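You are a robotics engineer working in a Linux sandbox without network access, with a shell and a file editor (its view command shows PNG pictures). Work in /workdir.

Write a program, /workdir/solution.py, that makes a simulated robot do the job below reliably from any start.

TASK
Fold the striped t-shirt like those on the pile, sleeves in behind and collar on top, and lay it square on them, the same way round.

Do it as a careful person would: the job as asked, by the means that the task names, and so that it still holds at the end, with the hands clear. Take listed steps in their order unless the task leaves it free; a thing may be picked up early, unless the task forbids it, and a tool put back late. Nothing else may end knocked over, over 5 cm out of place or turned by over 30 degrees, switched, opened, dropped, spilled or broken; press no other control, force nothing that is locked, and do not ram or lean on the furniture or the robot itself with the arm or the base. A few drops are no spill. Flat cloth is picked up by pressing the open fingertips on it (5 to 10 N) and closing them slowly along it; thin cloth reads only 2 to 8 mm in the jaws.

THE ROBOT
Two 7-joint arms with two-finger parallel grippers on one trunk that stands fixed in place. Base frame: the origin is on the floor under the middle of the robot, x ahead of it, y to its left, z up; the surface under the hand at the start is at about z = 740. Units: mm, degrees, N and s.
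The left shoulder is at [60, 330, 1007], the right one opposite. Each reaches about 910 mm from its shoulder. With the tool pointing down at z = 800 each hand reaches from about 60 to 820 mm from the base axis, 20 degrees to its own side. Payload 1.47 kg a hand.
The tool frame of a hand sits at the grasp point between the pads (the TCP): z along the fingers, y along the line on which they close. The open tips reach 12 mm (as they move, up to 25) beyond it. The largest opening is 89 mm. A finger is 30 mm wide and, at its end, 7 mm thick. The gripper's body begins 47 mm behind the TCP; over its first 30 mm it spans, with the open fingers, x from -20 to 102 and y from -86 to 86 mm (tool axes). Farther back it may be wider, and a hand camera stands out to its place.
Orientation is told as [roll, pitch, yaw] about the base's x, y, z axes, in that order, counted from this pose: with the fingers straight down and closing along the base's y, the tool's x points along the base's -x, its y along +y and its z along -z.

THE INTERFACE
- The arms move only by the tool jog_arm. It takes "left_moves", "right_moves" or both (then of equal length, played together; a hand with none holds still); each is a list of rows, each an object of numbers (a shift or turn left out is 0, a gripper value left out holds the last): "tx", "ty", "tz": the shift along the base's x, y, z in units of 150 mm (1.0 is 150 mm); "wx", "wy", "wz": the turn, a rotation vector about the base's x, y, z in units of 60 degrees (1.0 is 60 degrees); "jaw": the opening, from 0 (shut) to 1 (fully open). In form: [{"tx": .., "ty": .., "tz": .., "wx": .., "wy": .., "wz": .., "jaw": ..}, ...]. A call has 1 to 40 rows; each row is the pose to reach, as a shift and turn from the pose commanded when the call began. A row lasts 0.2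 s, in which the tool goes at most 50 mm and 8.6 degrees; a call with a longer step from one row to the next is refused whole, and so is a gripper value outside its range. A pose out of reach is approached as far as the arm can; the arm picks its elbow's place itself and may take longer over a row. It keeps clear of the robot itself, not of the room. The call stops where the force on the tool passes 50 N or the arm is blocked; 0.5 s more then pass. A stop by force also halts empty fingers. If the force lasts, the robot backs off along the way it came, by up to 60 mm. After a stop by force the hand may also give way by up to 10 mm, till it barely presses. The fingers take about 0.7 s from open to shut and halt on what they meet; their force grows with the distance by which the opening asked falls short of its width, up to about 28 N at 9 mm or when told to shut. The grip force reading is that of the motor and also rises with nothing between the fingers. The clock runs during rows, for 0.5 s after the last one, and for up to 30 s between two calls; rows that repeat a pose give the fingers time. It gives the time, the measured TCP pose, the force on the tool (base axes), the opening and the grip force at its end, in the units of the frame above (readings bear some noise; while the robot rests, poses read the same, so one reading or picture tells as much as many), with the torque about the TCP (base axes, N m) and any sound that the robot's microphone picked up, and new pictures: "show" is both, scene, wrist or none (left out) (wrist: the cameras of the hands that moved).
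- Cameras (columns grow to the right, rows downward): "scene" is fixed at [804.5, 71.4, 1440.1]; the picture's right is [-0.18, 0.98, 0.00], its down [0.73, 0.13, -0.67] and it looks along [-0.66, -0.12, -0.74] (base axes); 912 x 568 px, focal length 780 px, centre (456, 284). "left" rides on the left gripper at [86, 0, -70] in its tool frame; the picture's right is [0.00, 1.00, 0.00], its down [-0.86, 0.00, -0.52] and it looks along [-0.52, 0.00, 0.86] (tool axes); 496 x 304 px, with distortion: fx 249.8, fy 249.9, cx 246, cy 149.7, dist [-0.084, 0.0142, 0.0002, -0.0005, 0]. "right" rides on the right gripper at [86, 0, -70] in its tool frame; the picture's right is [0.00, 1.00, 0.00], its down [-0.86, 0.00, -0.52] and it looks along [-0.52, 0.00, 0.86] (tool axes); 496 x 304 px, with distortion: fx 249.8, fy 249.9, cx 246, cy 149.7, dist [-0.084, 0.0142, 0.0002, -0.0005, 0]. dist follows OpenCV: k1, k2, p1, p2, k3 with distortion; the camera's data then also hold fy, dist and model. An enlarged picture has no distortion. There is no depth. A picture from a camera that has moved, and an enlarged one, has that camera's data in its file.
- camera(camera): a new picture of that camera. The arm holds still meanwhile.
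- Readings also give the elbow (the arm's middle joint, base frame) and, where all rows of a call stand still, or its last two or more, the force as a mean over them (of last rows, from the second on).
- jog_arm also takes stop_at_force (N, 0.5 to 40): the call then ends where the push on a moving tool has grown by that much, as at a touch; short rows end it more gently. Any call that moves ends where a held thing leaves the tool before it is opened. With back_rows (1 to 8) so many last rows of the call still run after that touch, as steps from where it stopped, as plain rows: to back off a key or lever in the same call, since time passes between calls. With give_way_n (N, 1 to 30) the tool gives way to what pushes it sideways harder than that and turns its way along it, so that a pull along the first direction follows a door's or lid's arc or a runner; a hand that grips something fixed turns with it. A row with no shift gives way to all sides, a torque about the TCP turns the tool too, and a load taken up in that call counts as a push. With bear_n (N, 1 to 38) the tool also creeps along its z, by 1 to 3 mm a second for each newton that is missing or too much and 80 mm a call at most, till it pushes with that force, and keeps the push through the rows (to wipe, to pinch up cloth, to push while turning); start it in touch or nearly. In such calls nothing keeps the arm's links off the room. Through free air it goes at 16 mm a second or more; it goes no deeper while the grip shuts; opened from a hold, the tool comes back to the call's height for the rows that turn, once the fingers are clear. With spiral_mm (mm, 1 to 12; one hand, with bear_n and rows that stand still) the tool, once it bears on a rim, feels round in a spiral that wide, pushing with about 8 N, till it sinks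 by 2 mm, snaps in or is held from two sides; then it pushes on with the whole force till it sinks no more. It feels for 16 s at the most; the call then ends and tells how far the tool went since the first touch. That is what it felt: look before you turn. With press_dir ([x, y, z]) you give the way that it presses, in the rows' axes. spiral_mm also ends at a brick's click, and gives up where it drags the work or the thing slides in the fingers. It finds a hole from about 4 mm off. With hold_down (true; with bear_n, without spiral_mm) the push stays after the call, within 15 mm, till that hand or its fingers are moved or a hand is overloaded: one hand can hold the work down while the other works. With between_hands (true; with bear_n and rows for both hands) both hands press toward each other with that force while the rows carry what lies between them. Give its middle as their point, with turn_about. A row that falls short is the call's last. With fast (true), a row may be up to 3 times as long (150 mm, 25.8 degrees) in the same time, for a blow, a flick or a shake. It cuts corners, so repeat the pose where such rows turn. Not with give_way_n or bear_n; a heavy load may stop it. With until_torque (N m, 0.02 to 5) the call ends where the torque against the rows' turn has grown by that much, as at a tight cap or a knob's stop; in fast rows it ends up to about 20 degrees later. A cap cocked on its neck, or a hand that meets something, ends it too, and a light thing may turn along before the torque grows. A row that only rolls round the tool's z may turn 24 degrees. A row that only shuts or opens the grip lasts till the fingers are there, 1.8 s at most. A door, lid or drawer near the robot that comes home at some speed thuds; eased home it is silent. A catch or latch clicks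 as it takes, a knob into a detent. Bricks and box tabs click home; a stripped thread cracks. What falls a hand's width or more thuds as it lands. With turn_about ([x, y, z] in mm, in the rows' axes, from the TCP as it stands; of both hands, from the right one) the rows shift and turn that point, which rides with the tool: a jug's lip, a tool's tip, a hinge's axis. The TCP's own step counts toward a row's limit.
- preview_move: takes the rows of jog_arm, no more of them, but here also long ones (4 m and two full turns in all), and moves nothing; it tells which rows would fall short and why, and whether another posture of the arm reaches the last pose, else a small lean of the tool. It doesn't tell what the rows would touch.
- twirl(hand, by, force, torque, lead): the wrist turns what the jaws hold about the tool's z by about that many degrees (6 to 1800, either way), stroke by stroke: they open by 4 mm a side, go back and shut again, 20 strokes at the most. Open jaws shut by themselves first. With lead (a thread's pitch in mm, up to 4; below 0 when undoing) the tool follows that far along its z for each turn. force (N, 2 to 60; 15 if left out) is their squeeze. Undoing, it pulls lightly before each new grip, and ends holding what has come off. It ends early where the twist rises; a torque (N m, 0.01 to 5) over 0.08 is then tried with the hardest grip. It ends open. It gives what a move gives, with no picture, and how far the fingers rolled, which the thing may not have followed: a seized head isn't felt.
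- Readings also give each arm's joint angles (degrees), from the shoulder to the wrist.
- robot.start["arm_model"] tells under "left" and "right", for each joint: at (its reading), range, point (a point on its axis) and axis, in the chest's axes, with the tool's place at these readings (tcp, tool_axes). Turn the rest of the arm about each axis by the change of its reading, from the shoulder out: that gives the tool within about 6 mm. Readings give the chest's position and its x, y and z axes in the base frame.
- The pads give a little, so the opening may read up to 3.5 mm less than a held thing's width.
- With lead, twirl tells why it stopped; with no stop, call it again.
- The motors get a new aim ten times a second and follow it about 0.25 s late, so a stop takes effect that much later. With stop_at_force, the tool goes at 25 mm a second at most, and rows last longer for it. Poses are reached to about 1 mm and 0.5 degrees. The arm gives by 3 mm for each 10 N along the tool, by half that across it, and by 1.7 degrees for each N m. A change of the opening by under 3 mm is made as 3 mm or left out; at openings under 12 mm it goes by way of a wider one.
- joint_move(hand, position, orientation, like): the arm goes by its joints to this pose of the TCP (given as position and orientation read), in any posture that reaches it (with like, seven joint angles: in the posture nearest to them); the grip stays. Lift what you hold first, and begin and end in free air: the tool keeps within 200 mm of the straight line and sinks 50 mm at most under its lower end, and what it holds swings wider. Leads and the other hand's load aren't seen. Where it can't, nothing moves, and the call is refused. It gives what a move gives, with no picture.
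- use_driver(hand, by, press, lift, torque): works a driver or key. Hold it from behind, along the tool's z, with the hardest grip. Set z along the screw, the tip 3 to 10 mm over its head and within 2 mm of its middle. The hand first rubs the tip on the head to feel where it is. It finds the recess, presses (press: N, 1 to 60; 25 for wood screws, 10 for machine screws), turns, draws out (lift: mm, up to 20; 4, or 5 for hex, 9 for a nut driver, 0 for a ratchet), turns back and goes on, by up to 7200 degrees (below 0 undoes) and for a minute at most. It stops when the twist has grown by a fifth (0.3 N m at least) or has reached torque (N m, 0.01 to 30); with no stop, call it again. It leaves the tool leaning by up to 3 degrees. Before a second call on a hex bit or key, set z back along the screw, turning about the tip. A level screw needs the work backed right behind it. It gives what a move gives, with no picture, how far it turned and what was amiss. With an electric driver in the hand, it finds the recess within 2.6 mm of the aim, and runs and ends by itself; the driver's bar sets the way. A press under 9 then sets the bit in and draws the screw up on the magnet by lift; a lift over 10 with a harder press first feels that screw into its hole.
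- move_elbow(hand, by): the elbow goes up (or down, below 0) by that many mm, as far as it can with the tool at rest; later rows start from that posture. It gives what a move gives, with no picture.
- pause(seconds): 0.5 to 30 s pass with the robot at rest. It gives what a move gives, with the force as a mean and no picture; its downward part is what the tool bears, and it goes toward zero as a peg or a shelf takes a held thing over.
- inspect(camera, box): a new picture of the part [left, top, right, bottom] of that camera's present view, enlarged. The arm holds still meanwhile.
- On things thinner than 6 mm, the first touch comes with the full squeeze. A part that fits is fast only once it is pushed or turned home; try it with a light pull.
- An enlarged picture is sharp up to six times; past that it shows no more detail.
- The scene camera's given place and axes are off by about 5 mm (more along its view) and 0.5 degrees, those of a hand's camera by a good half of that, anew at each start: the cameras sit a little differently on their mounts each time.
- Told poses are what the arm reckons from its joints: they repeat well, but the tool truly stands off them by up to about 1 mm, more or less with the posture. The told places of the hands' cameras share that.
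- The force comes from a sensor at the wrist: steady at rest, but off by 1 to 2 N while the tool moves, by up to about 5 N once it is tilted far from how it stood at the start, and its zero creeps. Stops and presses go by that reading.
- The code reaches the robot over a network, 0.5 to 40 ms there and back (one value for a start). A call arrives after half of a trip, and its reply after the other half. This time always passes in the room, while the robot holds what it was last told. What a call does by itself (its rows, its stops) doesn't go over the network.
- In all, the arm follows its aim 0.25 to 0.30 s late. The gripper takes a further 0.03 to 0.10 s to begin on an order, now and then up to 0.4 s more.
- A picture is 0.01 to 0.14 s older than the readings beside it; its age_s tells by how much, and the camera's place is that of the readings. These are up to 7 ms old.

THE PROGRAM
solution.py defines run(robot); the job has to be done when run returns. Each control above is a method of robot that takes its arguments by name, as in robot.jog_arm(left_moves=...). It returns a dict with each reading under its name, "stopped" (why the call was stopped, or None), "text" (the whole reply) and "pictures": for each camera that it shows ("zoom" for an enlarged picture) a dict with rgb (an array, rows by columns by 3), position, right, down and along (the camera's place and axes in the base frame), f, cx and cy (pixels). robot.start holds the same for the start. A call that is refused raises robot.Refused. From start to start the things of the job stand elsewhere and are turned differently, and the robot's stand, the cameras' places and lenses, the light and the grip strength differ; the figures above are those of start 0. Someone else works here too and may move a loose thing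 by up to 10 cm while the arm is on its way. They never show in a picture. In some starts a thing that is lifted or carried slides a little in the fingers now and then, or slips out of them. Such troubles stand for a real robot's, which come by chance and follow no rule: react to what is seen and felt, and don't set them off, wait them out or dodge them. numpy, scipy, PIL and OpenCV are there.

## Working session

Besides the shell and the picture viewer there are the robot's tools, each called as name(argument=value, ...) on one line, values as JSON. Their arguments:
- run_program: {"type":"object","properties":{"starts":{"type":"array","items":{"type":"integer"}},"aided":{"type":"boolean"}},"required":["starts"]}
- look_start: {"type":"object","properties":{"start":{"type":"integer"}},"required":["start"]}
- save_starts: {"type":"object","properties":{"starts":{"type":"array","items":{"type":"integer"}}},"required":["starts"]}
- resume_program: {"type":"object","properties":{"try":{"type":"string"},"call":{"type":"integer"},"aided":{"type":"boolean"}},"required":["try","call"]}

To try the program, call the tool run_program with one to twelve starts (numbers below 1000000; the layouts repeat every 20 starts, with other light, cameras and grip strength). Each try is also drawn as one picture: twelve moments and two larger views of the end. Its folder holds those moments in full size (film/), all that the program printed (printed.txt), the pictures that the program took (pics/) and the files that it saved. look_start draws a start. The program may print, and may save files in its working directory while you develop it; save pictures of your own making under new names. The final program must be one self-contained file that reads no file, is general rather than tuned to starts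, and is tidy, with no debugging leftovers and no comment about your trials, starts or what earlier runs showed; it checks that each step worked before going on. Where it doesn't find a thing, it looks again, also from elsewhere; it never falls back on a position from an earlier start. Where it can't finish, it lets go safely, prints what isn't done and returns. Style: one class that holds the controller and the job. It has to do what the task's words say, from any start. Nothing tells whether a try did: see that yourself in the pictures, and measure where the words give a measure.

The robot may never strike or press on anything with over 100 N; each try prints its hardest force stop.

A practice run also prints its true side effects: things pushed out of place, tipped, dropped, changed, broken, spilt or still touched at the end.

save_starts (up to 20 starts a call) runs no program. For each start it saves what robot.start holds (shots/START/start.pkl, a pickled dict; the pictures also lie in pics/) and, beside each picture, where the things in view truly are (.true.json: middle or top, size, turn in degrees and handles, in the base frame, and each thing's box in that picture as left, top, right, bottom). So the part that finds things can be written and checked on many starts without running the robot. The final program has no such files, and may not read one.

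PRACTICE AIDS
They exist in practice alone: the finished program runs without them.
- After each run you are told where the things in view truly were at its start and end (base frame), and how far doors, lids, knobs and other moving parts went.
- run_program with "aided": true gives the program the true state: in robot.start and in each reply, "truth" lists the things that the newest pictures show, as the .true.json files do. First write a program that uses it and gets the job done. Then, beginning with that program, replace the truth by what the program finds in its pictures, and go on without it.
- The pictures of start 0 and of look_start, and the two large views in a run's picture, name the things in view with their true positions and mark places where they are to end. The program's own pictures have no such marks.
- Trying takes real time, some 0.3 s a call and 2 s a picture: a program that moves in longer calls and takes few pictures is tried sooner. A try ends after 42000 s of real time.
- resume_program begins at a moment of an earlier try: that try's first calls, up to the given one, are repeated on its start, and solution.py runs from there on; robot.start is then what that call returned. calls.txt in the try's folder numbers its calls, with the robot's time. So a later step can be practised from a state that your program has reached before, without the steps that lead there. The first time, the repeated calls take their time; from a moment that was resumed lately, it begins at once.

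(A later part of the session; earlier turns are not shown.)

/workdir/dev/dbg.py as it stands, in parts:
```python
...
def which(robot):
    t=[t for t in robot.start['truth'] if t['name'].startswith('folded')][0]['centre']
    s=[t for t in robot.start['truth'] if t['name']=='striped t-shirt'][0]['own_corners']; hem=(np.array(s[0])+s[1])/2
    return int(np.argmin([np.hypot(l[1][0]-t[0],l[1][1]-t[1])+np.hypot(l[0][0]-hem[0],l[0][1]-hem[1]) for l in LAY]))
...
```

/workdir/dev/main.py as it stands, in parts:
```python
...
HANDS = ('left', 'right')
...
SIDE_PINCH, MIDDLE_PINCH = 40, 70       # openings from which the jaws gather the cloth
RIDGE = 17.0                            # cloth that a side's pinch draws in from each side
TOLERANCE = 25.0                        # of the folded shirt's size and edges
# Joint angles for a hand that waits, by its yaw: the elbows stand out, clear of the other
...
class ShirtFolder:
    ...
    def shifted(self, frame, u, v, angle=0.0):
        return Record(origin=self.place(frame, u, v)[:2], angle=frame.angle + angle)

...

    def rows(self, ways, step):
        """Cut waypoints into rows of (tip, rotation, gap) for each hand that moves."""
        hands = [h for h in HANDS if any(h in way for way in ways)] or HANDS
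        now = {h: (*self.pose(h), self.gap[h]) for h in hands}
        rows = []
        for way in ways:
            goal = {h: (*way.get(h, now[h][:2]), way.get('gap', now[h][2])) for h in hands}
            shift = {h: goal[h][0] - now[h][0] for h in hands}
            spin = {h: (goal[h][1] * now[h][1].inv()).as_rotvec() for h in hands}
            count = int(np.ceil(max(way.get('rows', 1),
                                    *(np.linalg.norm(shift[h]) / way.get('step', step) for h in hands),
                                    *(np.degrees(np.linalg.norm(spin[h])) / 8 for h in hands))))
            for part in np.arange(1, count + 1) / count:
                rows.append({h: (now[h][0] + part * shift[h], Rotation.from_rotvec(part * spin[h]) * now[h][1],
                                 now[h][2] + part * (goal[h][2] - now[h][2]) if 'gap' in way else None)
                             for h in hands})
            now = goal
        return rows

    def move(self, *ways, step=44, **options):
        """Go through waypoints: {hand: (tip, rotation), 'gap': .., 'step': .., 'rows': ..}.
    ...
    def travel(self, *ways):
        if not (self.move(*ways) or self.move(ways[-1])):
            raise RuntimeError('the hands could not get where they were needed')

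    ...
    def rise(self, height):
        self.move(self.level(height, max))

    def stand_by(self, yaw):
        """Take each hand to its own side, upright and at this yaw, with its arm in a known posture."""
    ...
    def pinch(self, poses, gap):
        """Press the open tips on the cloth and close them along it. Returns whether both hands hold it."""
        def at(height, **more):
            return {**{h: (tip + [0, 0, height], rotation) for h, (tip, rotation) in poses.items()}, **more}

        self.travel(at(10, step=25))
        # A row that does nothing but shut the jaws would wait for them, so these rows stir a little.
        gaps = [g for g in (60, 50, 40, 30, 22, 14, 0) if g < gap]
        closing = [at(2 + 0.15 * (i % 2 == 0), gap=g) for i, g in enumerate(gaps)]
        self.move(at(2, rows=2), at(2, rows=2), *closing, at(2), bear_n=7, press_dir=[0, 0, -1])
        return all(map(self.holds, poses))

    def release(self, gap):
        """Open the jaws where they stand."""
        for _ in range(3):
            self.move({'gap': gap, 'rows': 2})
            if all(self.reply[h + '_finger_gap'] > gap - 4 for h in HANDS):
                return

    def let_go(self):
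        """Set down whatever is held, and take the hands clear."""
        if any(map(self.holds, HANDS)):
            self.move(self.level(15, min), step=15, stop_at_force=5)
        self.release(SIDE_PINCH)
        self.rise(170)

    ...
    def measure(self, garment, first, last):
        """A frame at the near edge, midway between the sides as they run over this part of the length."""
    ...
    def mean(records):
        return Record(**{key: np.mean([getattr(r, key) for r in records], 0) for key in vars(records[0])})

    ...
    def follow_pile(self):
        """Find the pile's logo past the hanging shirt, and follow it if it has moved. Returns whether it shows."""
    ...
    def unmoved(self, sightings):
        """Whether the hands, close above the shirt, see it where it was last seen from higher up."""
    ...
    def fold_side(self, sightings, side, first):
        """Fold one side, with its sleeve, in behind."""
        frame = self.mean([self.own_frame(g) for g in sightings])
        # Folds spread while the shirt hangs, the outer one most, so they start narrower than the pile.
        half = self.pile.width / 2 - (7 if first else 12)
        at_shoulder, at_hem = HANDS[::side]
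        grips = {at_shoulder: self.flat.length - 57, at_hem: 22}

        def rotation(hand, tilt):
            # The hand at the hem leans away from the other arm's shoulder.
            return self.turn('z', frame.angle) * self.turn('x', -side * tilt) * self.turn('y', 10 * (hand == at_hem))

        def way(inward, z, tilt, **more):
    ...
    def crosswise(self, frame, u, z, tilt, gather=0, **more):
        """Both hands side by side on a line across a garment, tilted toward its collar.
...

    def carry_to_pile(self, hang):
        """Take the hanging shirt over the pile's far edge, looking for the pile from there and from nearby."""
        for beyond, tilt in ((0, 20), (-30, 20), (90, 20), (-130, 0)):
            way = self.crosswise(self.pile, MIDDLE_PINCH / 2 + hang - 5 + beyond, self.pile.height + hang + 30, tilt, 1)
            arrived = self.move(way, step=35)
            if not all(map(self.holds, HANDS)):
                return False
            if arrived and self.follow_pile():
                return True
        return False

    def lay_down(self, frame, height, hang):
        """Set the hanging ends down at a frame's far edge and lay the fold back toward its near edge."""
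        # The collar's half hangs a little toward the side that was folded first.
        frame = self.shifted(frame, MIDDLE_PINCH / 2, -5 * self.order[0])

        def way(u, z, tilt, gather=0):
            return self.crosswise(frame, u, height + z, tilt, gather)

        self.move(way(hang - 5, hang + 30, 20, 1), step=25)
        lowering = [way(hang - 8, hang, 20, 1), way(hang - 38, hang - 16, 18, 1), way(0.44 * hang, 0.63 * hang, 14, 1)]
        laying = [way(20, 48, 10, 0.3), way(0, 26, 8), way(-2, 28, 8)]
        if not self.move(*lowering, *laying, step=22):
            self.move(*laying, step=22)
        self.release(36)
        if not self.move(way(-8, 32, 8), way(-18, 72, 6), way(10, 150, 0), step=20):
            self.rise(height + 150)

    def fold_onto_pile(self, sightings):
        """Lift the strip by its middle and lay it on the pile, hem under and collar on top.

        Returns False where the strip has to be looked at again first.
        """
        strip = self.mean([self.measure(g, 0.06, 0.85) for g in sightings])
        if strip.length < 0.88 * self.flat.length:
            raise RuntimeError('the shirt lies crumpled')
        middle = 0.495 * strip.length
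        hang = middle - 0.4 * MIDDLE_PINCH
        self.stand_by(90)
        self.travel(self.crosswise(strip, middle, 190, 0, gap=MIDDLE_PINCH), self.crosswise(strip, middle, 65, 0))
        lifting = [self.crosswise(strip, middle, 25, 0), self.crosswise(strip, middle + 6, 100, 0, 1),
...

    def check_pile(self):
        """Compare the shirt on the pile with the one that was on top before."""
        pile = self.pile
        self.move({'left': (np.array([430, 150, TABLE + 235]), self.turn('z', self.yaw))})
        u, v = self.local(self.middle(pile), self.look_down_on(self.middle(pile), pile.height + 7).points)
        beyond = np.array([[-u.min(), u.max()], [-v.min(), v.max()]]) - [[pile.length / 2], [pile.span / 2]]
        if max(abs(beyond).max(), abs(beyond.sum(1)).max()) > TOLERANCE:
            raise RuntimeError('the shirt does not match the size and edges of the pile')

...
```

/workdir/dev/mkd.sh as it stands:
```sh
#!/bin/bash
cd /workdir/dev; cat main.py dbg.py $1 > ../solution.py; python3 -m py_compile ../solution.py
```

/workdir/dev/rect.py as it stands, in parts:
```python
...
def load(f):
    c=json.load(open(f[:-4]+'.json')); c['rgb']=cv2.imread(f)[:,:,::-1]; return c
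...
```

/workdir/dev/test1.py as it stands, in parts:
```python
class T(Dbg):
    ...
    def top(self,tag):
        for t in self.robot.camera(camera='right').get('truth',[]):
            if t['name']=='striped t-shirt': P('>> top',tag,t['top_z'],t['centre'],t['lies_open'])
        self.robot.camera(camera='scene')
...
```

View /workdir/dev/view.png

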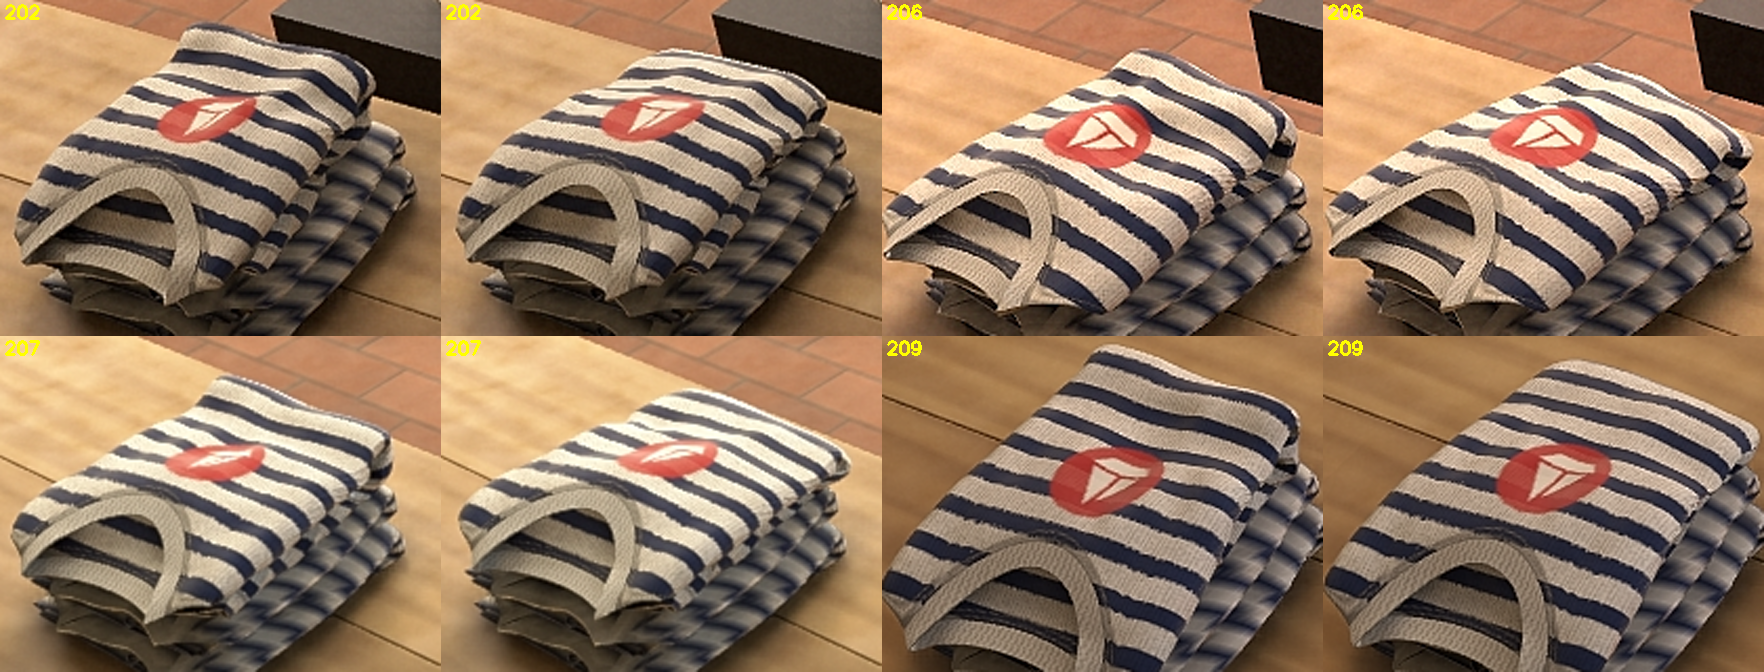

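```bash
cd /workdir/dev; cp main.py main_v3.py; python3 - <<'EOF'
s=open('main.py').read()
def rep(a,b,n=1):
    global s
    assert s.count(a)==n,(a,s.count(a))
    s=s.replace(a,b)
rep("(7 if first else 12)","(6 if first else 10)")
rep('''TOLERANCE = 25.0 ''','''HEM_SHARE = 0.495                       # of the length goes under, so that the hem stays hidden
TOLERANCE = 25.0 ''')
a=s.index("    def carry_to_pile(self"); b=s.index("    def check_pile(self")
s=s[:a]+'''    def carry_to_pile(self, hang):
        """Take the hanging shirt over the pile's far edge, looking for the pile from there and from nearby."""
        pile = self.pile
        for beyond, tilt in ((0, 20), (-30, 20), (90, 20), (-130, 0)):
            arrived = self.move(self.crosswise(pile, pile.length + beyond, pile.height + hang + 30, tilt, 1), step=35)
            if not self.both_hold():
                return False
            if arrived and self.follow_pile():
                return True
        return False

    def lay_down(self, frame, height, hang):
        """Set the hanging ends down at a frame's far edge and lay the fold back toward its near edge."""
        # The fingertips stop short of that edge by the cloth between the jaws.
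        end = HEM_SHARE * self.flat.length - hang + 9
        # The collar's half hangs a little toward the side that was folded first.
        frame = self.shifted(frame, end, -5 * self.order[0])

        def way(u, z, tilt, gather=0, **more):
            return self.crosswise(frame, u, height + z, tilt, gather, **more)

        self.move(way(hang - 5, hang + 30, 20, 1), step=25)
        lowering = [way(hang - 8, hang, 20, 1), way(hang - 38, hang - 16, 18, 1), way(0.44 * hang, 0.63 * hang, 14, 1)]
        laying = [way(20, 48, 10, 0.3), way(0, 26, 8), way(-2, 28, 8)]
        if not self.move(*lowering, *laying, step=22):
            self.move(*laying, step=22)
        self.release(36)
        # A light pat flattens the fold, which the pinch leaves standing up.
        if self.move(way(-8, 32, 8), way(-18, 72, 6), way(28 - end, 62, 0, gap=24, rows=3), step=20):
            self.move(way(28 - end, 5, 0), step=12, stop_at_force=5)
        self.rise(height + 150)

    def fold_onto_pile(self, sightings):
        """Lift the strip by its middle and lay it on the pile, hem under and collar on top.

        Returns False where the strip has to be looked at again first.
        """
        strip = self.mean([self.measure(g, 0.06, 0.85) for g in sightings])
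        gathered = self.flat.length - strip.length
        if gathered > 90 or strip.width < 0.75 * self.pile.width:
            raise RuntimeError('the shirt lies crumpled')
        # A ridge left by a pinch that slipped needs little more cloth.
        gap = MIDDLE_PINCH if gathered < 25 else 45
        middle = HEM_SHARE * strip.length
        hang = middle - 0.4 * gap
        self.stand_by(90)
        self.travel(self.crosswise(strip, middle, 190, 0, gap=gap), self.crosswise(strip, middle, 65, 0))
        lifting = [self.crosswise(strip, middle, 25, 0), self.crosswise(strip, middle + 6, 100, 0, 1),
                   self.crosswise(strip, middle + 12, self.pile.height + hang + 30, 10, 1)]
        if not (self.unmoved(sightings) and self.pinch(self.crosswise(strip, middle, 8, 0), gap)
                and self.move(*lifting, step=30) and self.both_hold()):
            self.let_go()
            return False
        if not self.carry_to_pile(hang):
            trouble = 'the pile was not found again' if self.both_hold() else 'the shirt slipped'
            self.lay_down(self.shifted(strip, middle - hang, 0), 0, hang)
            raise RuntimeError(trouble + ', so the shirt is not on the pile')
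        self.lay_down(self.pile, self.pile.height, hang)
        return True

'''+s[b:]
rep('''    def rows(self, ways, step):''','''    def both_hold(self):
        return all(map(self.holds, HANDS))

    def rows(self, ways, step):''')
rep("        return all(map(self.holds, poses))\n","        return self.both_hold()\n")
open('main.py','w').write(s)
EOF
awk 'length>120{print FILENAME": "FNR": "length}' main.py; cat main.py
```

```text
"""Fold the striped t-shirt like those on the pile and lay it on them.

The shirt lies face up. Both hands pinch a fold line and lift it till the cloth
beyond it hangs, then lay the line down again so that this cloth goes under. The
two sides are folded that way on the table. The last fold, across the middle, is
carried hanging and laid straight on the pile.

Places on a garment are (u, v, z): u from the hem toward the collar, v to the
left of that and z above the table. Units are mm, degrees and N.
"""
from contextlib import suppress
from types import SimpleNamespace as Record

import cv2
import numpy as np
from scipy import ndimage
from scipy.spatial.transform import Rotation

HANDS = ('left', 'right')
SIDE = {'left': 1, 'right': -1}
TABLE = 740.0
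SHOULDER = np.array([60.0, 330.0, 1007.0])
OPEN = 89.0
FINGERTIP = 25.0                        # shut tips beyond the TCP
CAMERA = np.array([-86.0, 0.0, 95.0])   # from the tips of an upright hand
LEAN = {'left': 20, 'right': 15}        # apart, when side by side on the strip
SIDE_PINCH, MIDDLE_PINCH = 40, 70       # openings from which the jaws gather the cloth
RIDGE = 17.0                            # cloth that a side's pinch draws in from each side
HEM_SHARE = 0.495                       # of the length goes under, so that the hem stays hidden
TOLERANCE = 25.0                        # of the folded shirt's size and edges
# Joint angles for a hand that waits, by its yaw: the elbows stand out, clear of the other
# arm, but crosswise the right one stands back, so that it can fold up beside the pile.
POSTURE = {('left', 0): [-70, 58, 118, 123, -49, 93, -118], ('right', 0): [-70, 58, 118, 123, -49, 93, -118],
           ('left', 90): [-78, 42, 118, 124, -37, 80, -36], ('right', 90): [18, -15, 4, 127, 1, 68, 111]}
MAP_X, MAP_Y = np.meshgrid(np.arange(120.0, 900.0), np.arange(-700.0, 560.0), indexing='ij')


class ShirtFolder:
    def __init__(self, robot):
        self.robot = robot
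        self.reply = robot.start
        self.gap = {h: robot.start[h + '_finger_gap'] for h in HANDS}
        self.yaw = 0
        self.pile = self.flat = self.order = None
        self.seen_twice = False

    # ---- Geometry

    @staticmethod
    def turn(axis, degrees):
        return Rotation.from_euler(axis, degrees, degrees=True)

    def place(self, frame, u, v, z=0.0):
        """The base point at (u, v, z) of a garment's frame."""
        return np.array([*frame.origin, TABLE]) + self.turn('z', frame.angle).apply([u, v, z])

    @staticmethod
    def local(frame, points):
        """The u and v of base points in a garment's frame."""
        c, s = np.cos(np.radians(frame.angle)), np.sin(np.radians(frame.angle))
        offset = np.asarray(points)[..., :2] - frame.origin
        return offset @ [c, s], offset @ [-s, c]

    def shifted(self, frame, u, v, angle=0.0):
        return Record(origin=self.place(frame, u, v)[:2], angle=frame.angle + angle)

    def middle(self, garment):
        return self.shifted(garment, garment.length / 2, 0)

    @staticmethod
    def in_reach(hand, tip, rotation):
        """Whether the arm is neither stretched out nor folded shut at this pose."""
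        up = rotation.apply([0, 0, 1.0])
        wrist = tip + (247 + FINGERTIP) * up - SHOULDER * [1, SIDE[hand], 1]
        along = wrist @ up
        across = np.linalg.norm(wrist - along * up)
        return np.hypot(along, across - 76) < 641 and np.linalg.norm(wrist) > 222

    def tilted(self, tips, rotation, wanted, least, most, together=False):
        """Poses at these tips, with the tilt nearest to the wanted one that is in reach."""
        tilts = sorted(range(least, most + 1), key=lambda t: abs(t - wanted))

        def nearest(hands, otherwise):
            return next((t for t in tilts if all(self.in_reach(h, tips[h], rotation(h, t)) for h in hands)), otherwise)

        own = {h: nearest([h], wanted) for h in tips}
        return {h: (tips[h], rotation(h, nearest(tips, own[h]) if together else own[h])) for h in tips}

    # ---- Motion

    def pose(self, hand):
        """Where the shut fingertips are, and the hand's rotation."""
        rotation = self.turn('xyz', self.reply[hand + '_orientation'])
        return self.reply[hand + '_position'] - rotation.apply([0, 0, FINGERTIP]), rotation

    def holds(self, hand):
        return self.gap[hand] == 0 and self.reply[hand + '_finger_gap'] > 1.5

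    def both_hold(self):
        return all(map(self.holds, HANDS))

    def rows(self, ways, step):
        """Cut waypoints into rows of (tip, rotation, gap) for each hand that moves."""
        hands = [h for h in HANDS if any(h in way for way in ways)] or HANDS
        now = {h: (*self.pose(h), self.gap[h]) for h in hands}
        rows = []
        for way in ways:
            goal = {h: (*way.get(h, now[h][:2]), way.get('gap', now[h][2])) for h in hands}
            shift = {h: goal[h][0] - now[h][0] for h in hands}
            spin = {h: (goal[h][1] * now[h][1].inv()).as_rotvec() for h in hands}
            count = int(np.ceil(max(way.get('rows', 1),
                                    *(np.linalg.norm(shift[h]) / way.get('step', step) for h in hands),
                                    *(np.degrees(np.linalg.norm(spin[h])) / 8 for h in hands))))
            for part in np.arange(1, count + 1) / count:
                rows.append({h: (now[h][0] + part * shift[h], Rotation.from_rotvec(part * spin[h]) * now[h][1],
                                 now[h][2] + part * (goal[h][2] - now[h][2]) if 'gap' in way else None)
                             for h in hands})
            now = goal
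        return rows

    def move(self, *ways, step=44, **options):
        """Go through waypoints: {hand: (tip, rotation), 'gap': .., 'step': .., 'rows': ..}.

        Returns whether the hands got there without a stop.
        """
        rows = self.rows(ways, step)
        for first in range(0, len(rows), 40):
            batch, moves = rows[first:first + 40], {}
            for hand in batch[0]:
                # A hand that presses is commanded a little deeper than it stands.
                push = self.reply[hand + '_wrist_force'][2]
                start = np.array(self.reply[hand + '_position']) - [0, 0, 0.4 * push if push > 2.5 else 0]
                undo = self.pose(hand)[1].inv()
                moves[hand + '_moves'] = []
                for tip, rotation, gap in (row[hand] for row in batch):
                    shift = (tip + rotation.apply([0, 0, FINGERTIP]) - start) / 150
                    spin = np.degrees((rotation * undo).as_rotvec()) / 60
                    row = dict(zip(('tx', 'ty', 'tz', 'wx', 'wy', 'wz'), map(float, (*shift, *spin))))
                    if gap is not None:
                        row['jaw'] = float(np.clip(gap / OPEN, 0, 1))
                        self.gap[hand] = gap
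                    moves[hand + '_moves'].append(row)
            self.reply = self.robot.jog_arm(**moves, **options)
            if self.reply['stopped']:
                return False
            for hand, (tip, rotation, _) in batch[-1].items():
                at, stands = self.pose(hand)
                if np.linalg.norm(at - tip) > 12 or (stands * rotation.inv()).magnitude() > 0.1:
                    return False
        return True

    def travel(self, *ways):
        if not (self.move(*ways) or self.move(ways[-1])):
            raise RuntimeError('the hands could not get where they were needed')

    def level(self, height, choose):
        """The hands' present poses, each at the chosen one of its own height and this one."""
        poses = {h: self.pose(h) for h in HANDS}
        return {h: (np.r_[tip[:2], choose(tip[2], TABLE + height)], rotation) for h, (tip, rotation) in poses.items()}

    def rise(self, height):
        self.move(self.level(height, max))

    def stand_by(self, yaw):
        """Take each hand to its own side, upright and at this yaw, with its arm in a known posture."""
        tips = {h: np.array([430, SIDE[h] * 200, TABLE + 235]) for h in HANDS}
        self.move({h: (tips[h], self.turn('z', self.yaw)) for h in HANDS})
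        waiting = set(HANDS)
        for hand in HANDS * 2:
            if hand in waiting:
                with suppress(self.robot.Refused):
                    self.reply = self.robot.joint_move(hand=hand, position=(tips[hand] + [0, 0, FINGERTIP]).tolist(),
                                                       orientation=[0, 0, yaw], like=POSTURE[hand, yaw])
                    waiting.remove(hand)
        if waiting:
            self.travel({h: (tips[h], self.turn('z', yaw)) for h in waiting})
        self.yaw = yaw

    def pinch(self, poses, gap):
        """Press the open tips on the cloth and close them along it. Returns whether both hands hold it."""
        def at(height, **more):
            return {**{h: (tip + [0, 0, height], rotation) for h, (tip, rotation) in poses.items()}, **more}

        self.travel(at(10, step=25))
        # A row that does nothing but shut the jaws would wait for them, so these rows stir a little.
        gaps = [g for g in (60, 50, 40, 30, 22, 14, 0) if g < gap]
        closing = [at(2 + 0.15 * (i % 2 == 0), gap=g) for i, g in enumerate(gaps)]
        self.move(at(2, rows=2), at(2, rows=2), *closing, at(2), bear_n=7, press_dir=[0, 0, -1])
        return self.both_hold()

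    def release(self, gap):
        """Open the jaws where they stand."""
        for _ in range(3):
            self.move({'gap': gap, 'rows': 2})
            if all(self.reply[h + '_finger_gap'] > gap - 4 for h in HANDS):
                return

    def let_go(self):
        """Set down whatever is held, and take the hands clear."""
        if any(map(self.holds, HANDS)):
            self.move(self.level(15, min), step=15, stop_at_force=5)
        self.release(SIDE_PINCH)
        self.rise(170)

    # ---- Vision

    @staticmethod
    def project(picture, points):
        """The pixels at which a picture shows base points."""
        offset = points - picture['position']
        depth = np.maximum(offset @ picture['along'], 1e-3)
        x, y = offset @ picture['right'] / depth, offset @ picture['down'] / depth
        x, y = np.clip(x, -1.5, 1.5), np.clip(y, -1.5, 1.5)
        k1, k2, p1, p2, k3 = picture.get('dist', np.zeros(5))
        r = x * x + y * y
        gain = 1 + r * (k1 + r * (k2 + r * k3))
        x, y = x * gain + 2 * p1 * x * y + p2 * (r + 2 * x * x), y * gain + p1 * (r + 2 * y * y) + 2 * p2 * x * y
        return np.stack([picture['cx'] + picture['f'] * x,
                         picture['cy'] + picture.get('fy', picture['f']) * y], -1).astype(np.float32)

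    @staticmethod
    def grown(mask, radius):
        """A mask grown by so many pixels, or shrunk for a radius below zero."""
        disk = cv2.getStructuringElement(cv2.MORPH_ELLIPSE, (2 * abs(radius) + 1,) * 2)
        return (cv2.dilate if radius > 0 else cv2.erode)(mask.astype(np.uint8), disk) > 0

    def clear_of_fingers(self, hand, picture):
        tip, rotation = self.pose(hand)
        half = self.reply[hand + '_finger_gap'] / 2
        end = 12 if half > 35 else 0
        hidden = np.zeros(picture['rgb'].shape[:2], np.uint8)
        for side in (-1, 1):
            corners = [[x, side * (half + out), z] for x in (-18, 18)
                       for out, z in ((-2, end - 2), (10, end - 2), (-2, 55), (28, 55))]
            pixels = self.project(picture, tip + rotation.apply(corners))
            cv2.fillConvexPoly(hidden, cv2.convexHull(pixels.astype(np.int32)), 1)
        return ~self.grown(hidden, 6)

    def view(self, hand, height):
        """A hand's picture as a map from above, 1 mm a pixel, of what lies at this height."""
        picture = self.robot.camera(camera=hand)['pictures'][hand]
        pixels = self.project(picture, np.stack([MAP_X, MAP_Y, np.full_like(MAP_X, TABLE + height)], -1))
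        rgb = cv2.remap(picture['rgb'], pixels, None, cv2.INTER_LINEAR, borderMode=cv2.BORDER_REPLICATE)
        rgb = cv2.GaussianBlur(rgb.astype(np.float32) + 6, (0, 0), 1)
        seen = cv2.remap(self.clear_of_fingers(hand, picture).astype(np.uint8), pixels, None, cv2.INTER_NEAREST) > 0
        warmth, redness = np.log(rgb[..., 0] / rgb[..., 2]), np.log(rgb[..., 0] / rgb[..., 1])
        light = np.log(rgb.mean(2))
        detail = light - cv2.GaussianBlur(light, (0, 0), 9)
        wood = seen & (cv2.GaussianBlur(abs(detail), (0, 0), 9) < 0.06)
        if not wood.any():
            raise RuntimeError('the table is not in view')
        # The colours count against those of the table, which carry the same cast.
        warmth, redness, level = (a - np.median(a[wood]) for a in (warmth, redness, light))
        cool = seen & (warmth < -0.27)
        navy = cool & (detail < -0.12)
        cloth = cool & self.grown(cool & (level > -0.3), 12) & self.grown(navy, 40)
        logo = seen & (redness > 0.35) & (level > -0.8)
        cloth = ndimage.binary_fill_holes(self.grown(self.grown(cloth | logo & self.grown(cloth, 25), 2), -2))
        return Record(eye=picture['position'], height=height, seen=seen, light=light, navy=navy, logo=logo,
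                      cloth=self.grown(self.grown(cloth, -3), 3))

    @staticmethod
    def across_stripes(view, mask):
        """The direction, within a quarter turn of straight ahead, that crosses the stripes in a mask."""
        along_x, along_y = np.gradient(cv2.GaussianBlur(view.light, (0, 0), 1.5))
        return np.degrees(np.angle(((along_x + 1j * along_y)[mask] ** 2).sum())) / 2

    def garments(self, view):
        """The striped things in a view, each with a frame at its middle and square to its stripes."""
        labels, count = ndimage.label(view.cloth)
        found = []
        for label in range(1, count + 1):
            mask = labels == label
            if mask.sum() < 12000 or not 0.1 < view.navy[mask].mean() < 0.6:
                continue
            angle = self.across_stripes(view, self.grown(mask, -8) & ~self.grown(view.logo, 6))
            points = np.c_[MAP_X[mask], MAP_Y[mask]]
            red = points[view.logo[mask]]
            edge = self.grown(mask, 3) & ~mask
            found.append(Record(origin=points.mean(0), angle=angle, points=points, mask=mask, view=view,
                                logo=red.mean(0) if len(red) > 400 else None, hidden=1 - view.seen[edge].mean()))
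        return found

    @staticmethod
    def extent(stations, along, across):
        """The least and the greatest value across, at each station along."""
        slices = [across[abs(along - station) <= 3] for station in stations]
        return np.array([(s.min(), s.max()) if len(s) else (0, 0) for s in slices]).T

    def measure(self, garment, first, last):
        """A frame at the near edge, midway between the sides as they run over this part of the length."""
        frame = garment
        for _ in range(2):
            u, v = self.local(frame, garment.points)
            stations = u.min() + np.ptp(u) * np.linspace(first, last, 15)
< truncated lines 296-306 >
...: np.mean([getattr(r, key) for r in records], 0) for key in vars(records[0])})

    def eyes_at(self, point, angle, pitch=0):
        """The pose that puts a hand's camera at a point."""
        rotation = self.turn('z', angle + self.yaw) * self.turn('y', pitch)
        return point - rotation.apply(CAMERA), rotation

    def search(self):
        """Sweep the table with both cameras for the open shirt and the pile."""
        self.rise(200)
        shirt = pile = None
        for x, y in ((235, -135), (330, -135), (235, 40), (330, -280), (150, -135)):
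            poses = {h: self.eyes_at(np.array([x, y + SIDE[h] * 195, TABLE + 430]), 0) for h in HANDS}
            self.move({**poses, 'gap': OPEN})
            sightings = [g for h in HANDS for g in self.garments(self.view(h, 15)) if g.logo is not None]
            for garment in sorted(sightings, key=lambda g: -g.hidden):
                if len(garment.points) > 60000:
                    shirt = garment
                elif garment.hidden < 0.1 and len(garment.points) < 45000:
                    pile = garment
            if shirt and pile:
                return shirt, pile
        raise RuntimeError('the %s was not found' % ('pile' if shirt else 'open shirt'))

    def look_down_on(self, guess, height):
        """The folded garment near a guess of its middle, as the right hand sees it from straight above."""
        for lift in (300, 380, 440):
            self.move({'right': self.eyes_at(self.place(guess, -15, 0, height + lift), guess.angle, 20), 'gap': OPEN})
            near = [g for g in self.garments(self.view('right', height))
                    if np.linalg.norm(g.origin - guess.origin) < 160 and len(g.points) < 55000 and g.logo is not None]
            if near:
                guess = min(near, key=lambda g: np.linalg.norm(g.origin - guess.origin))
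                if guess.hidden < 0.02 and np.linalg.norm(guess.origin - guess.view.eye[:2]) < 60:
                    return guess
        raise RuntimeError('no shirt was seen lying face up on the pile')

    @staticmethod
    def logo_near(view, point):
        """The red patch of a view around a point: its mask, its middle and its pixels' distances from the point."""
        away = np.hypot(MAP_X - point[0], MAP_Y - point[1])
        mask = view.logo & (away < 150)
        if mask.sum() < 200:
            return None
        return Record(mask=mask, origin=np.array([MAP_X[mask].mean(), MAP_Y[mask].mean()]), area=mask.sum(),
                      radius=np.percentile(away[mask], 95), height=view.height)

    def measure_pile(self, guess):
        """Size and frame of the top shirt, and its height from where two sight lines to its logo meet."""
        for _ in range(3):
            guess = self.look_down_on(guess, 30)
            eye = guess.view.eye
            self.move({'right': self.eyes_at(eye - [0, 150, 0], guess.angle, 20)})
            aside = self.view('right', 30)
            logo = self.logo_near(aside, guess.logo)
            if not logo:
                continue
            lines = np.c_[np.r_[guess.logo, TABLE + 30] - eye, aside.eye - np.r_[logo.origin, TABLE + 30]]
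            point = eye + lines[:, 0] * np.linalg.lstsq(lines, aside.eye - eye, rcond=None)[0][0]
            height = np.clip(point[2] - TABLE, 15, 150)
            # The outline is that of the rounded edges, which lie below the logo.
            guess = self.look_down_on(guess, height - 8)
            if np.linalg.norm(guess.logo - point[:2]) < 8:
                pile = self.measure(guess, 0.2, 0.75)
                pile.height, pile.logo = height + 5, self.logo_near(guess.view, guess.logo)
                pile.logo.angle = guess.angle
                return pile
        raise RuntimeError('the pile could not be measured')

    def follow_pile(self):
        """Find the pile's logo past the hanging shirt, and follow it if it has moved. Returns whether it shows."""
        pile, known = self.pile, self.pile.logo
        view = self.view('left', known.height)
        logo = self.logo_near(view, known.origin)
        if logo and logo.radius < known.radius + 15:
            return True
        if not (logo and 0.8 < logo.area / known.area < 1.25):
            return False
        u, v = self.local(known, pile.origin)
        angle = self.across_stripes(view, self.grown(logo.mask, 25) & ~self.grown(logo.mask, 6))
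        pile.angle += angle - known.angle
        known.origin, known.angle = logo.origin, angle
        pile.origin = self.place(known, u, v)[:2]
        return True

    def look_at_shirt(self, hem):
        """The shirt on the table, as each hand sees it from above its hem."""
        if self.yaw:
            self.stand_by(0)
        for back, height in ((20, 460), (50, 500), (-10, 500)):
            self.move({**{h: self.eyes_at(self.place(hem, -back, SIDE[h] * 115, height), hem.angle) for h in HANDS},
                       'gap': OPEN})
            middle, sightings = self.place(hem, 175, 0)[:2], []
            for hand in HANDS:
                large = [g for g in self.garments(self.view(hand, 5)) if len(g.points) > 36000
                         and np.linalg.norm(g.origin - self.middle(self.pile).origin) > 100]
                sightings += sorted(large, key=lambda g: np.linalg.norm(g.origin - middle))[:1]
            clear = [g for g in sightings if g.hidden < 0.2 and g.logo is not None]
            if len(clear) == 2:
                return clear
            if sightings:
                hem = self.shifted(sightings[0], -175, 0)
        if clear:
            return clear
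        raise RuntimeError('the shirt could not be seen lying face up')

    def own_frame(self, garment):
        """The frame at the hem, on the line that runs through the logo square to the stripes."""
        frame = Record(origin=garment.logo, angle=garment.angle)
        u, v = self.local(frame, garment.points)
        return self.shifted(frame, np.median(self.extent(np.linspace(-45, 45, 9), v, u)[0]), 0)

    def side_edge(self, sightings, side):
        """How far a side's edge lies from the middle line, from the hem to the shoulder."""
        stations = np.linspace(0.04, 0.86, 20) * self.flat.length
        edges = [self.extent(stations, *self.local(self.own_frame(g), g.points))[(side + 1) // 2] for g in sightings]
        return side * np.mean(edges, 0)

    def unmoved(self, sightings):
        """Whether the hands, close above the shirt, see it where it was last seen from higher up."""
        inside = self.grown(np.logical_and.reduce([g.mask for g in sightings]), -10)
        outside = ~self.grown(np.logical_or.reduce([g.view.cloth | ~g.view.seen for g in sightings]), 10)
        wrong = 0
        for hand in HANDS:
            view = self.view(hand, 8)
            steep = np.hypot(MAP_X - view.eye[0], MAP_Y - view.eye[1]) < 1.3 * (view.eye[2] - TABLE)
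            wrong += (steep & self.grown(view.seen, -8) & np.where(view.cloth, outside, inside)).sum()
        # Two looks from above that agree outweigh a small difference seen from here.
        return wrong < (4000 if self.seen_twice else 900)

    # ---- The job

    def is_folded(self, sightings, side):
        return self.side_edge(sightings, side).max() < self.pile.width / 2 + 22

    def fold_side(self, sightings, side, first):
        """Fold one side, with its sleeve, in behind."""
        frame = self.mean([self.own_frame(g) for g in sightings])
        # Folds spread while the shirt hangs, the outer one most, so they start narrower than the pile.
        half = self.pile.width / 2 - (6 if first else 10)
        at_shoulder, at_hem = HANDS[::side]
        grips = {at_shoulder: self.flat.length - 57, at_hem: 22}

        def rotation(hand, tilt):
            # The hand at the hem leans away from the other arm's shoulder.
            return self.turn('z', frame.angle) * self.turn('x', -side * tilt) * self.turn('y', 10 * (hand == at_hem))

        def way(inward, z, tilt, **more):
            tips = {h: self.place(frame, u, side * (half - inward), z) for h, u in grips.items()}
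            return {**self.tilted(tips, rotation, tilt, -10, 45), **more}

        poses = way(0, 0, 0)
        self.stand_by(0)
        self.travel(*({**{h: (tip + [0, 0, z], r) for h, (tip, r) in poses.items()}, 'gap': SIDE_PINCH}
                      for z in (170, 50)))
        if not (self.unmoved(sightings) and self.pinch(poses, SIDE_PINCH)):
            return self.let_go()
        # The sleeve is lifted just clear of the table, carried inward and set down, then the fold is laid over it.
        top = self.flat.span / 2 - half - RIDGE + 22
        lifting = [way(3, 15, 0), way(29, 60, 0), way(65, top - 32, 0), way(92, top - 4, 0),
                   way(130, top + 2, 10, step=20), way(115, top - 27, 15, step=20)]
        laying = [way(28, 34, 33, step=20), way(1, 13, 33, step=20), way(1, 16, 33)]
        if not self.move(*lifting, *laying, step=25):
            self.move(*laying, step=25)
        self.release(18)
        if not self.move(way(-29, 25, 33), way(-49, 80, 22), way(-44, 170, 0, step=44), step=20):
            self.rise(170)

    def crosswise(self, frame, u, z, tilt, gather=0, **more):
        """Both hands side by side on a line across a garment, tilted toward its collar.

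        To gather, they roll inward a little, which keeps the hanging side folds shut.
        """
        def rotation(hand, tilt):
            return (self.turn('z', frame.angle) * self.turn('y', -tilt)
                    * self.turn('x', -SIDE[hand] * (LEAN[hand] + 7 * gather)) * self.turn('z', 90))

        tips = {h: self.place(frame, u, SIDE[h] * (53 - 2.5 * gather), z) for h in HANDS}
        return {**self.tilted(tips, rotation, tilt, -15, 62, together=True), **more}

    def carry_to_pile(self, hang):
        """Take the hanging shirt over the pile's far edge, looking for the pile from there and from nearby."""
        pile = self.pile
        for beyond, tilt in ((0, 20), (-30, 20), (90, 20), (-130, 0)):
            arrived = self.move(self.crosswise(pile, pile.length + beyond, pile.height + hang + 30, tilt, 1), step=35)
            if not self.both_hold():
                return False
            if arrived and self.follow_pile():
                return True
        return False

    def lay_down(self, frame, height, hang):
        """Set the hanging ends down at a frame's far edge and lay the fold back toward its near edge."""
        # The fingertips stop short of that edge by the cloth between the jaws.
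        end = HEM_SHARE * self.flat.length - hang + 9
        # The collar's half hangs a little toward the side that was folded first.
        frame = self.shifted(frame, end, -5 * self.order[0])

        def way(u, z, tilt, gather=0, **more):
            return self.crosswise(frame, u, height + z, tilt, gather, **more)

        self.move(way(hang - 5, hang + 30, 20, 1), step=25)
        lowering = [way(hang - 8, hang, 20, 1), way(hang - 38, hang - 16, 18, 1), way(0.44 * hang, 0.63 * hang, 14, 1)]
        laying = [way(20, 48, 10, 0.3), way(0, 26, 8), way(-2, 28, 8)]
        if not self.move(*lowering, *laying, step=22):
            self.move(*laying, step=22)
        self.release(36)
        # A light pat flattens the fold, which the pinch leaves standing up.
        if self.move(way(-8, 32, 8), way(-18, 72, 6), way(28 - end, 62, 0, gap=24, rows=3), step=20):
            self.move(way(28 - end, 5, 0), step=12, stop_at_force=5)
        self.rise(height + 150)

    def fold_onto_pile(self, sightings):
        """Lift the strip by its middle and lay it on the pile, hem under and collar on top.

        Returns False where the strip has to be looked at again first.
        """
        strip = self.mean([self.measure(g, 0.06, 0.85) for g in sightings])
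        gathered = self.flat.length - strip.length
        if gathered > 90 or strip.width < 0.75 * self.pile.width:
            raise RuntimeError('the shirt lies crumpled')
        # A ridge left by a pinch that slipped needs little more cloth.
        gap = MIDDLE_PINCH if gathered < 25 else 45
        middle = HEM_SHARE * strip.length
        hang = middle - 0.4 * gap
        self.stand_by(90)
        self.travel(self.crosswise(strip, middle, 190, 0, gap=gap), self.crosswise(strip, middle, 65, 0))
        lifting = [self.crosswise(strip, middle, 25, 0), self.crosswise(strip, middle + 6, 100, 0, 1),
                   self.crosswise(strip, middle + 12, self.pile.height + hang + 30, 10, 1)]
        if not (self.unmoved(sightings) and self.pinch(self.crosswise(strip, middle, 8, 0), gap)
                and self.move(*lifting, step=30) and self.both_hold()):
            self.let_go()
            return False
        if not self.carry_to_pile(hang):
            trouble = 'the pile was not found again' if self.both_hold() else 'the shirt slipped'
            self.lay_down(self.shifted(strip, middle - hang, 0), 0, hang)
            raise RuntimeError(trouble + ', so the shirt is not on the pile')
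        self.lay_down(self.pile, self.pile.height, hang)
        return True

    def check_pile(self):
        """Compare the shirt on the pile with the one that was on top before."""
        pile = self.pile
        self.move({'left': (np.array([430, 150, TABLE + 235]), self.turn('z', self.yaw))})
        u, v = self.local(self.middle(pile), self.look_down_on(self.middle(pile), pile.height + 7).points)
        beyond = np.array([[-u.min(), u.max()], [-v.min(), v.max()]]) - [[pile.length / 2], [pile.span / 2]]
        if max(abs(beyond).max(), abs(beyond.sum(1)).max()) > TOLERANCE:
            raise RuntimeError('the shirt does not match the size and edges of the pile')

    def job(self):
        shirt, pile = self.search()
        self.pile = self.measure_pile(pile)
        sightings = self.look_at_shirt(self.own_frame(shirt))
        self.flat = self.mean([self.measure(g, 0.05, 0.5) for g in sightings])
        self.flat.span = 2 * np.mean([abs(self.local(self.own_frame(g), g.points)[1]).max() for g in sightings])
        # A fold draws the shirt toward its side, so far to the left the right side comes first.
        self.order = (-1, 1) if shirt.origin[1] > 100 else (1, -1)
        for _ in range(7):
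            unfolded = [side for side in self.order if not self.is_folded(sightings, side)]
            if unfolded:
                self.fold_side(sightings, unfolded[0], first=len(unfolded) == 2)
            elif self.fold_onto_pile(sightings):
                return self.check_pile()
            before, sightings = sightings[0], self.look_at_shirt(self.own_frame(sightings[0]))
            self.seen_twice = np.linalg.norm(sightings[0].origin - before.origin) < 6
        raise RuntimeError('the shirt could not be folded')

    def run(self):
        try:
            self.job()
        except (RuntimeError, self.robot.Refused) as error:
            print('Not done:', error)
            self.let_go()


def run(robot):
    ShirtFolder(robot).run()
```

```bash
cd /workdir/dev; python3 - <<'EOF'
import pickle,glob,numpy as np
c=np.array([pickle.load(open(f,'rb'))['chest position'] for f in glob.glob('/workdir/shots/*/start.pkl')])
print(len(c),c.min(0),c.max(0))
EOF
python3 - <<'EOF'
s=open('/workdir/dev/test1.py').read()
a=s.index("    def check_pile(self):"); b=s.index("def run(robot):")
s=s[:a]+'''    def check_pile(self):
        try: super().check_pile()
        finally: self.top('end')
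'''+'''def run(robot):
    d=T(robot); i=which(robot)
    d.slip={19:('fold_onto_pile',1,1,'right'),5:('fold_onto_pile',1,1,'left'),17:('fold_onto_pile',1,2,'left'),4:('fold_side',2,2,'right')}.get(i)
    d.run()
'''
open('/workdir/dev/test2.py','w').write(s)
EOF
./mkd.sh test2.py
```

```text
32 [-2.0000e-01 -2.0000e-01  1.0068e+03] [2.0000e-01 2.0000e-01 1.0072e+03]
```

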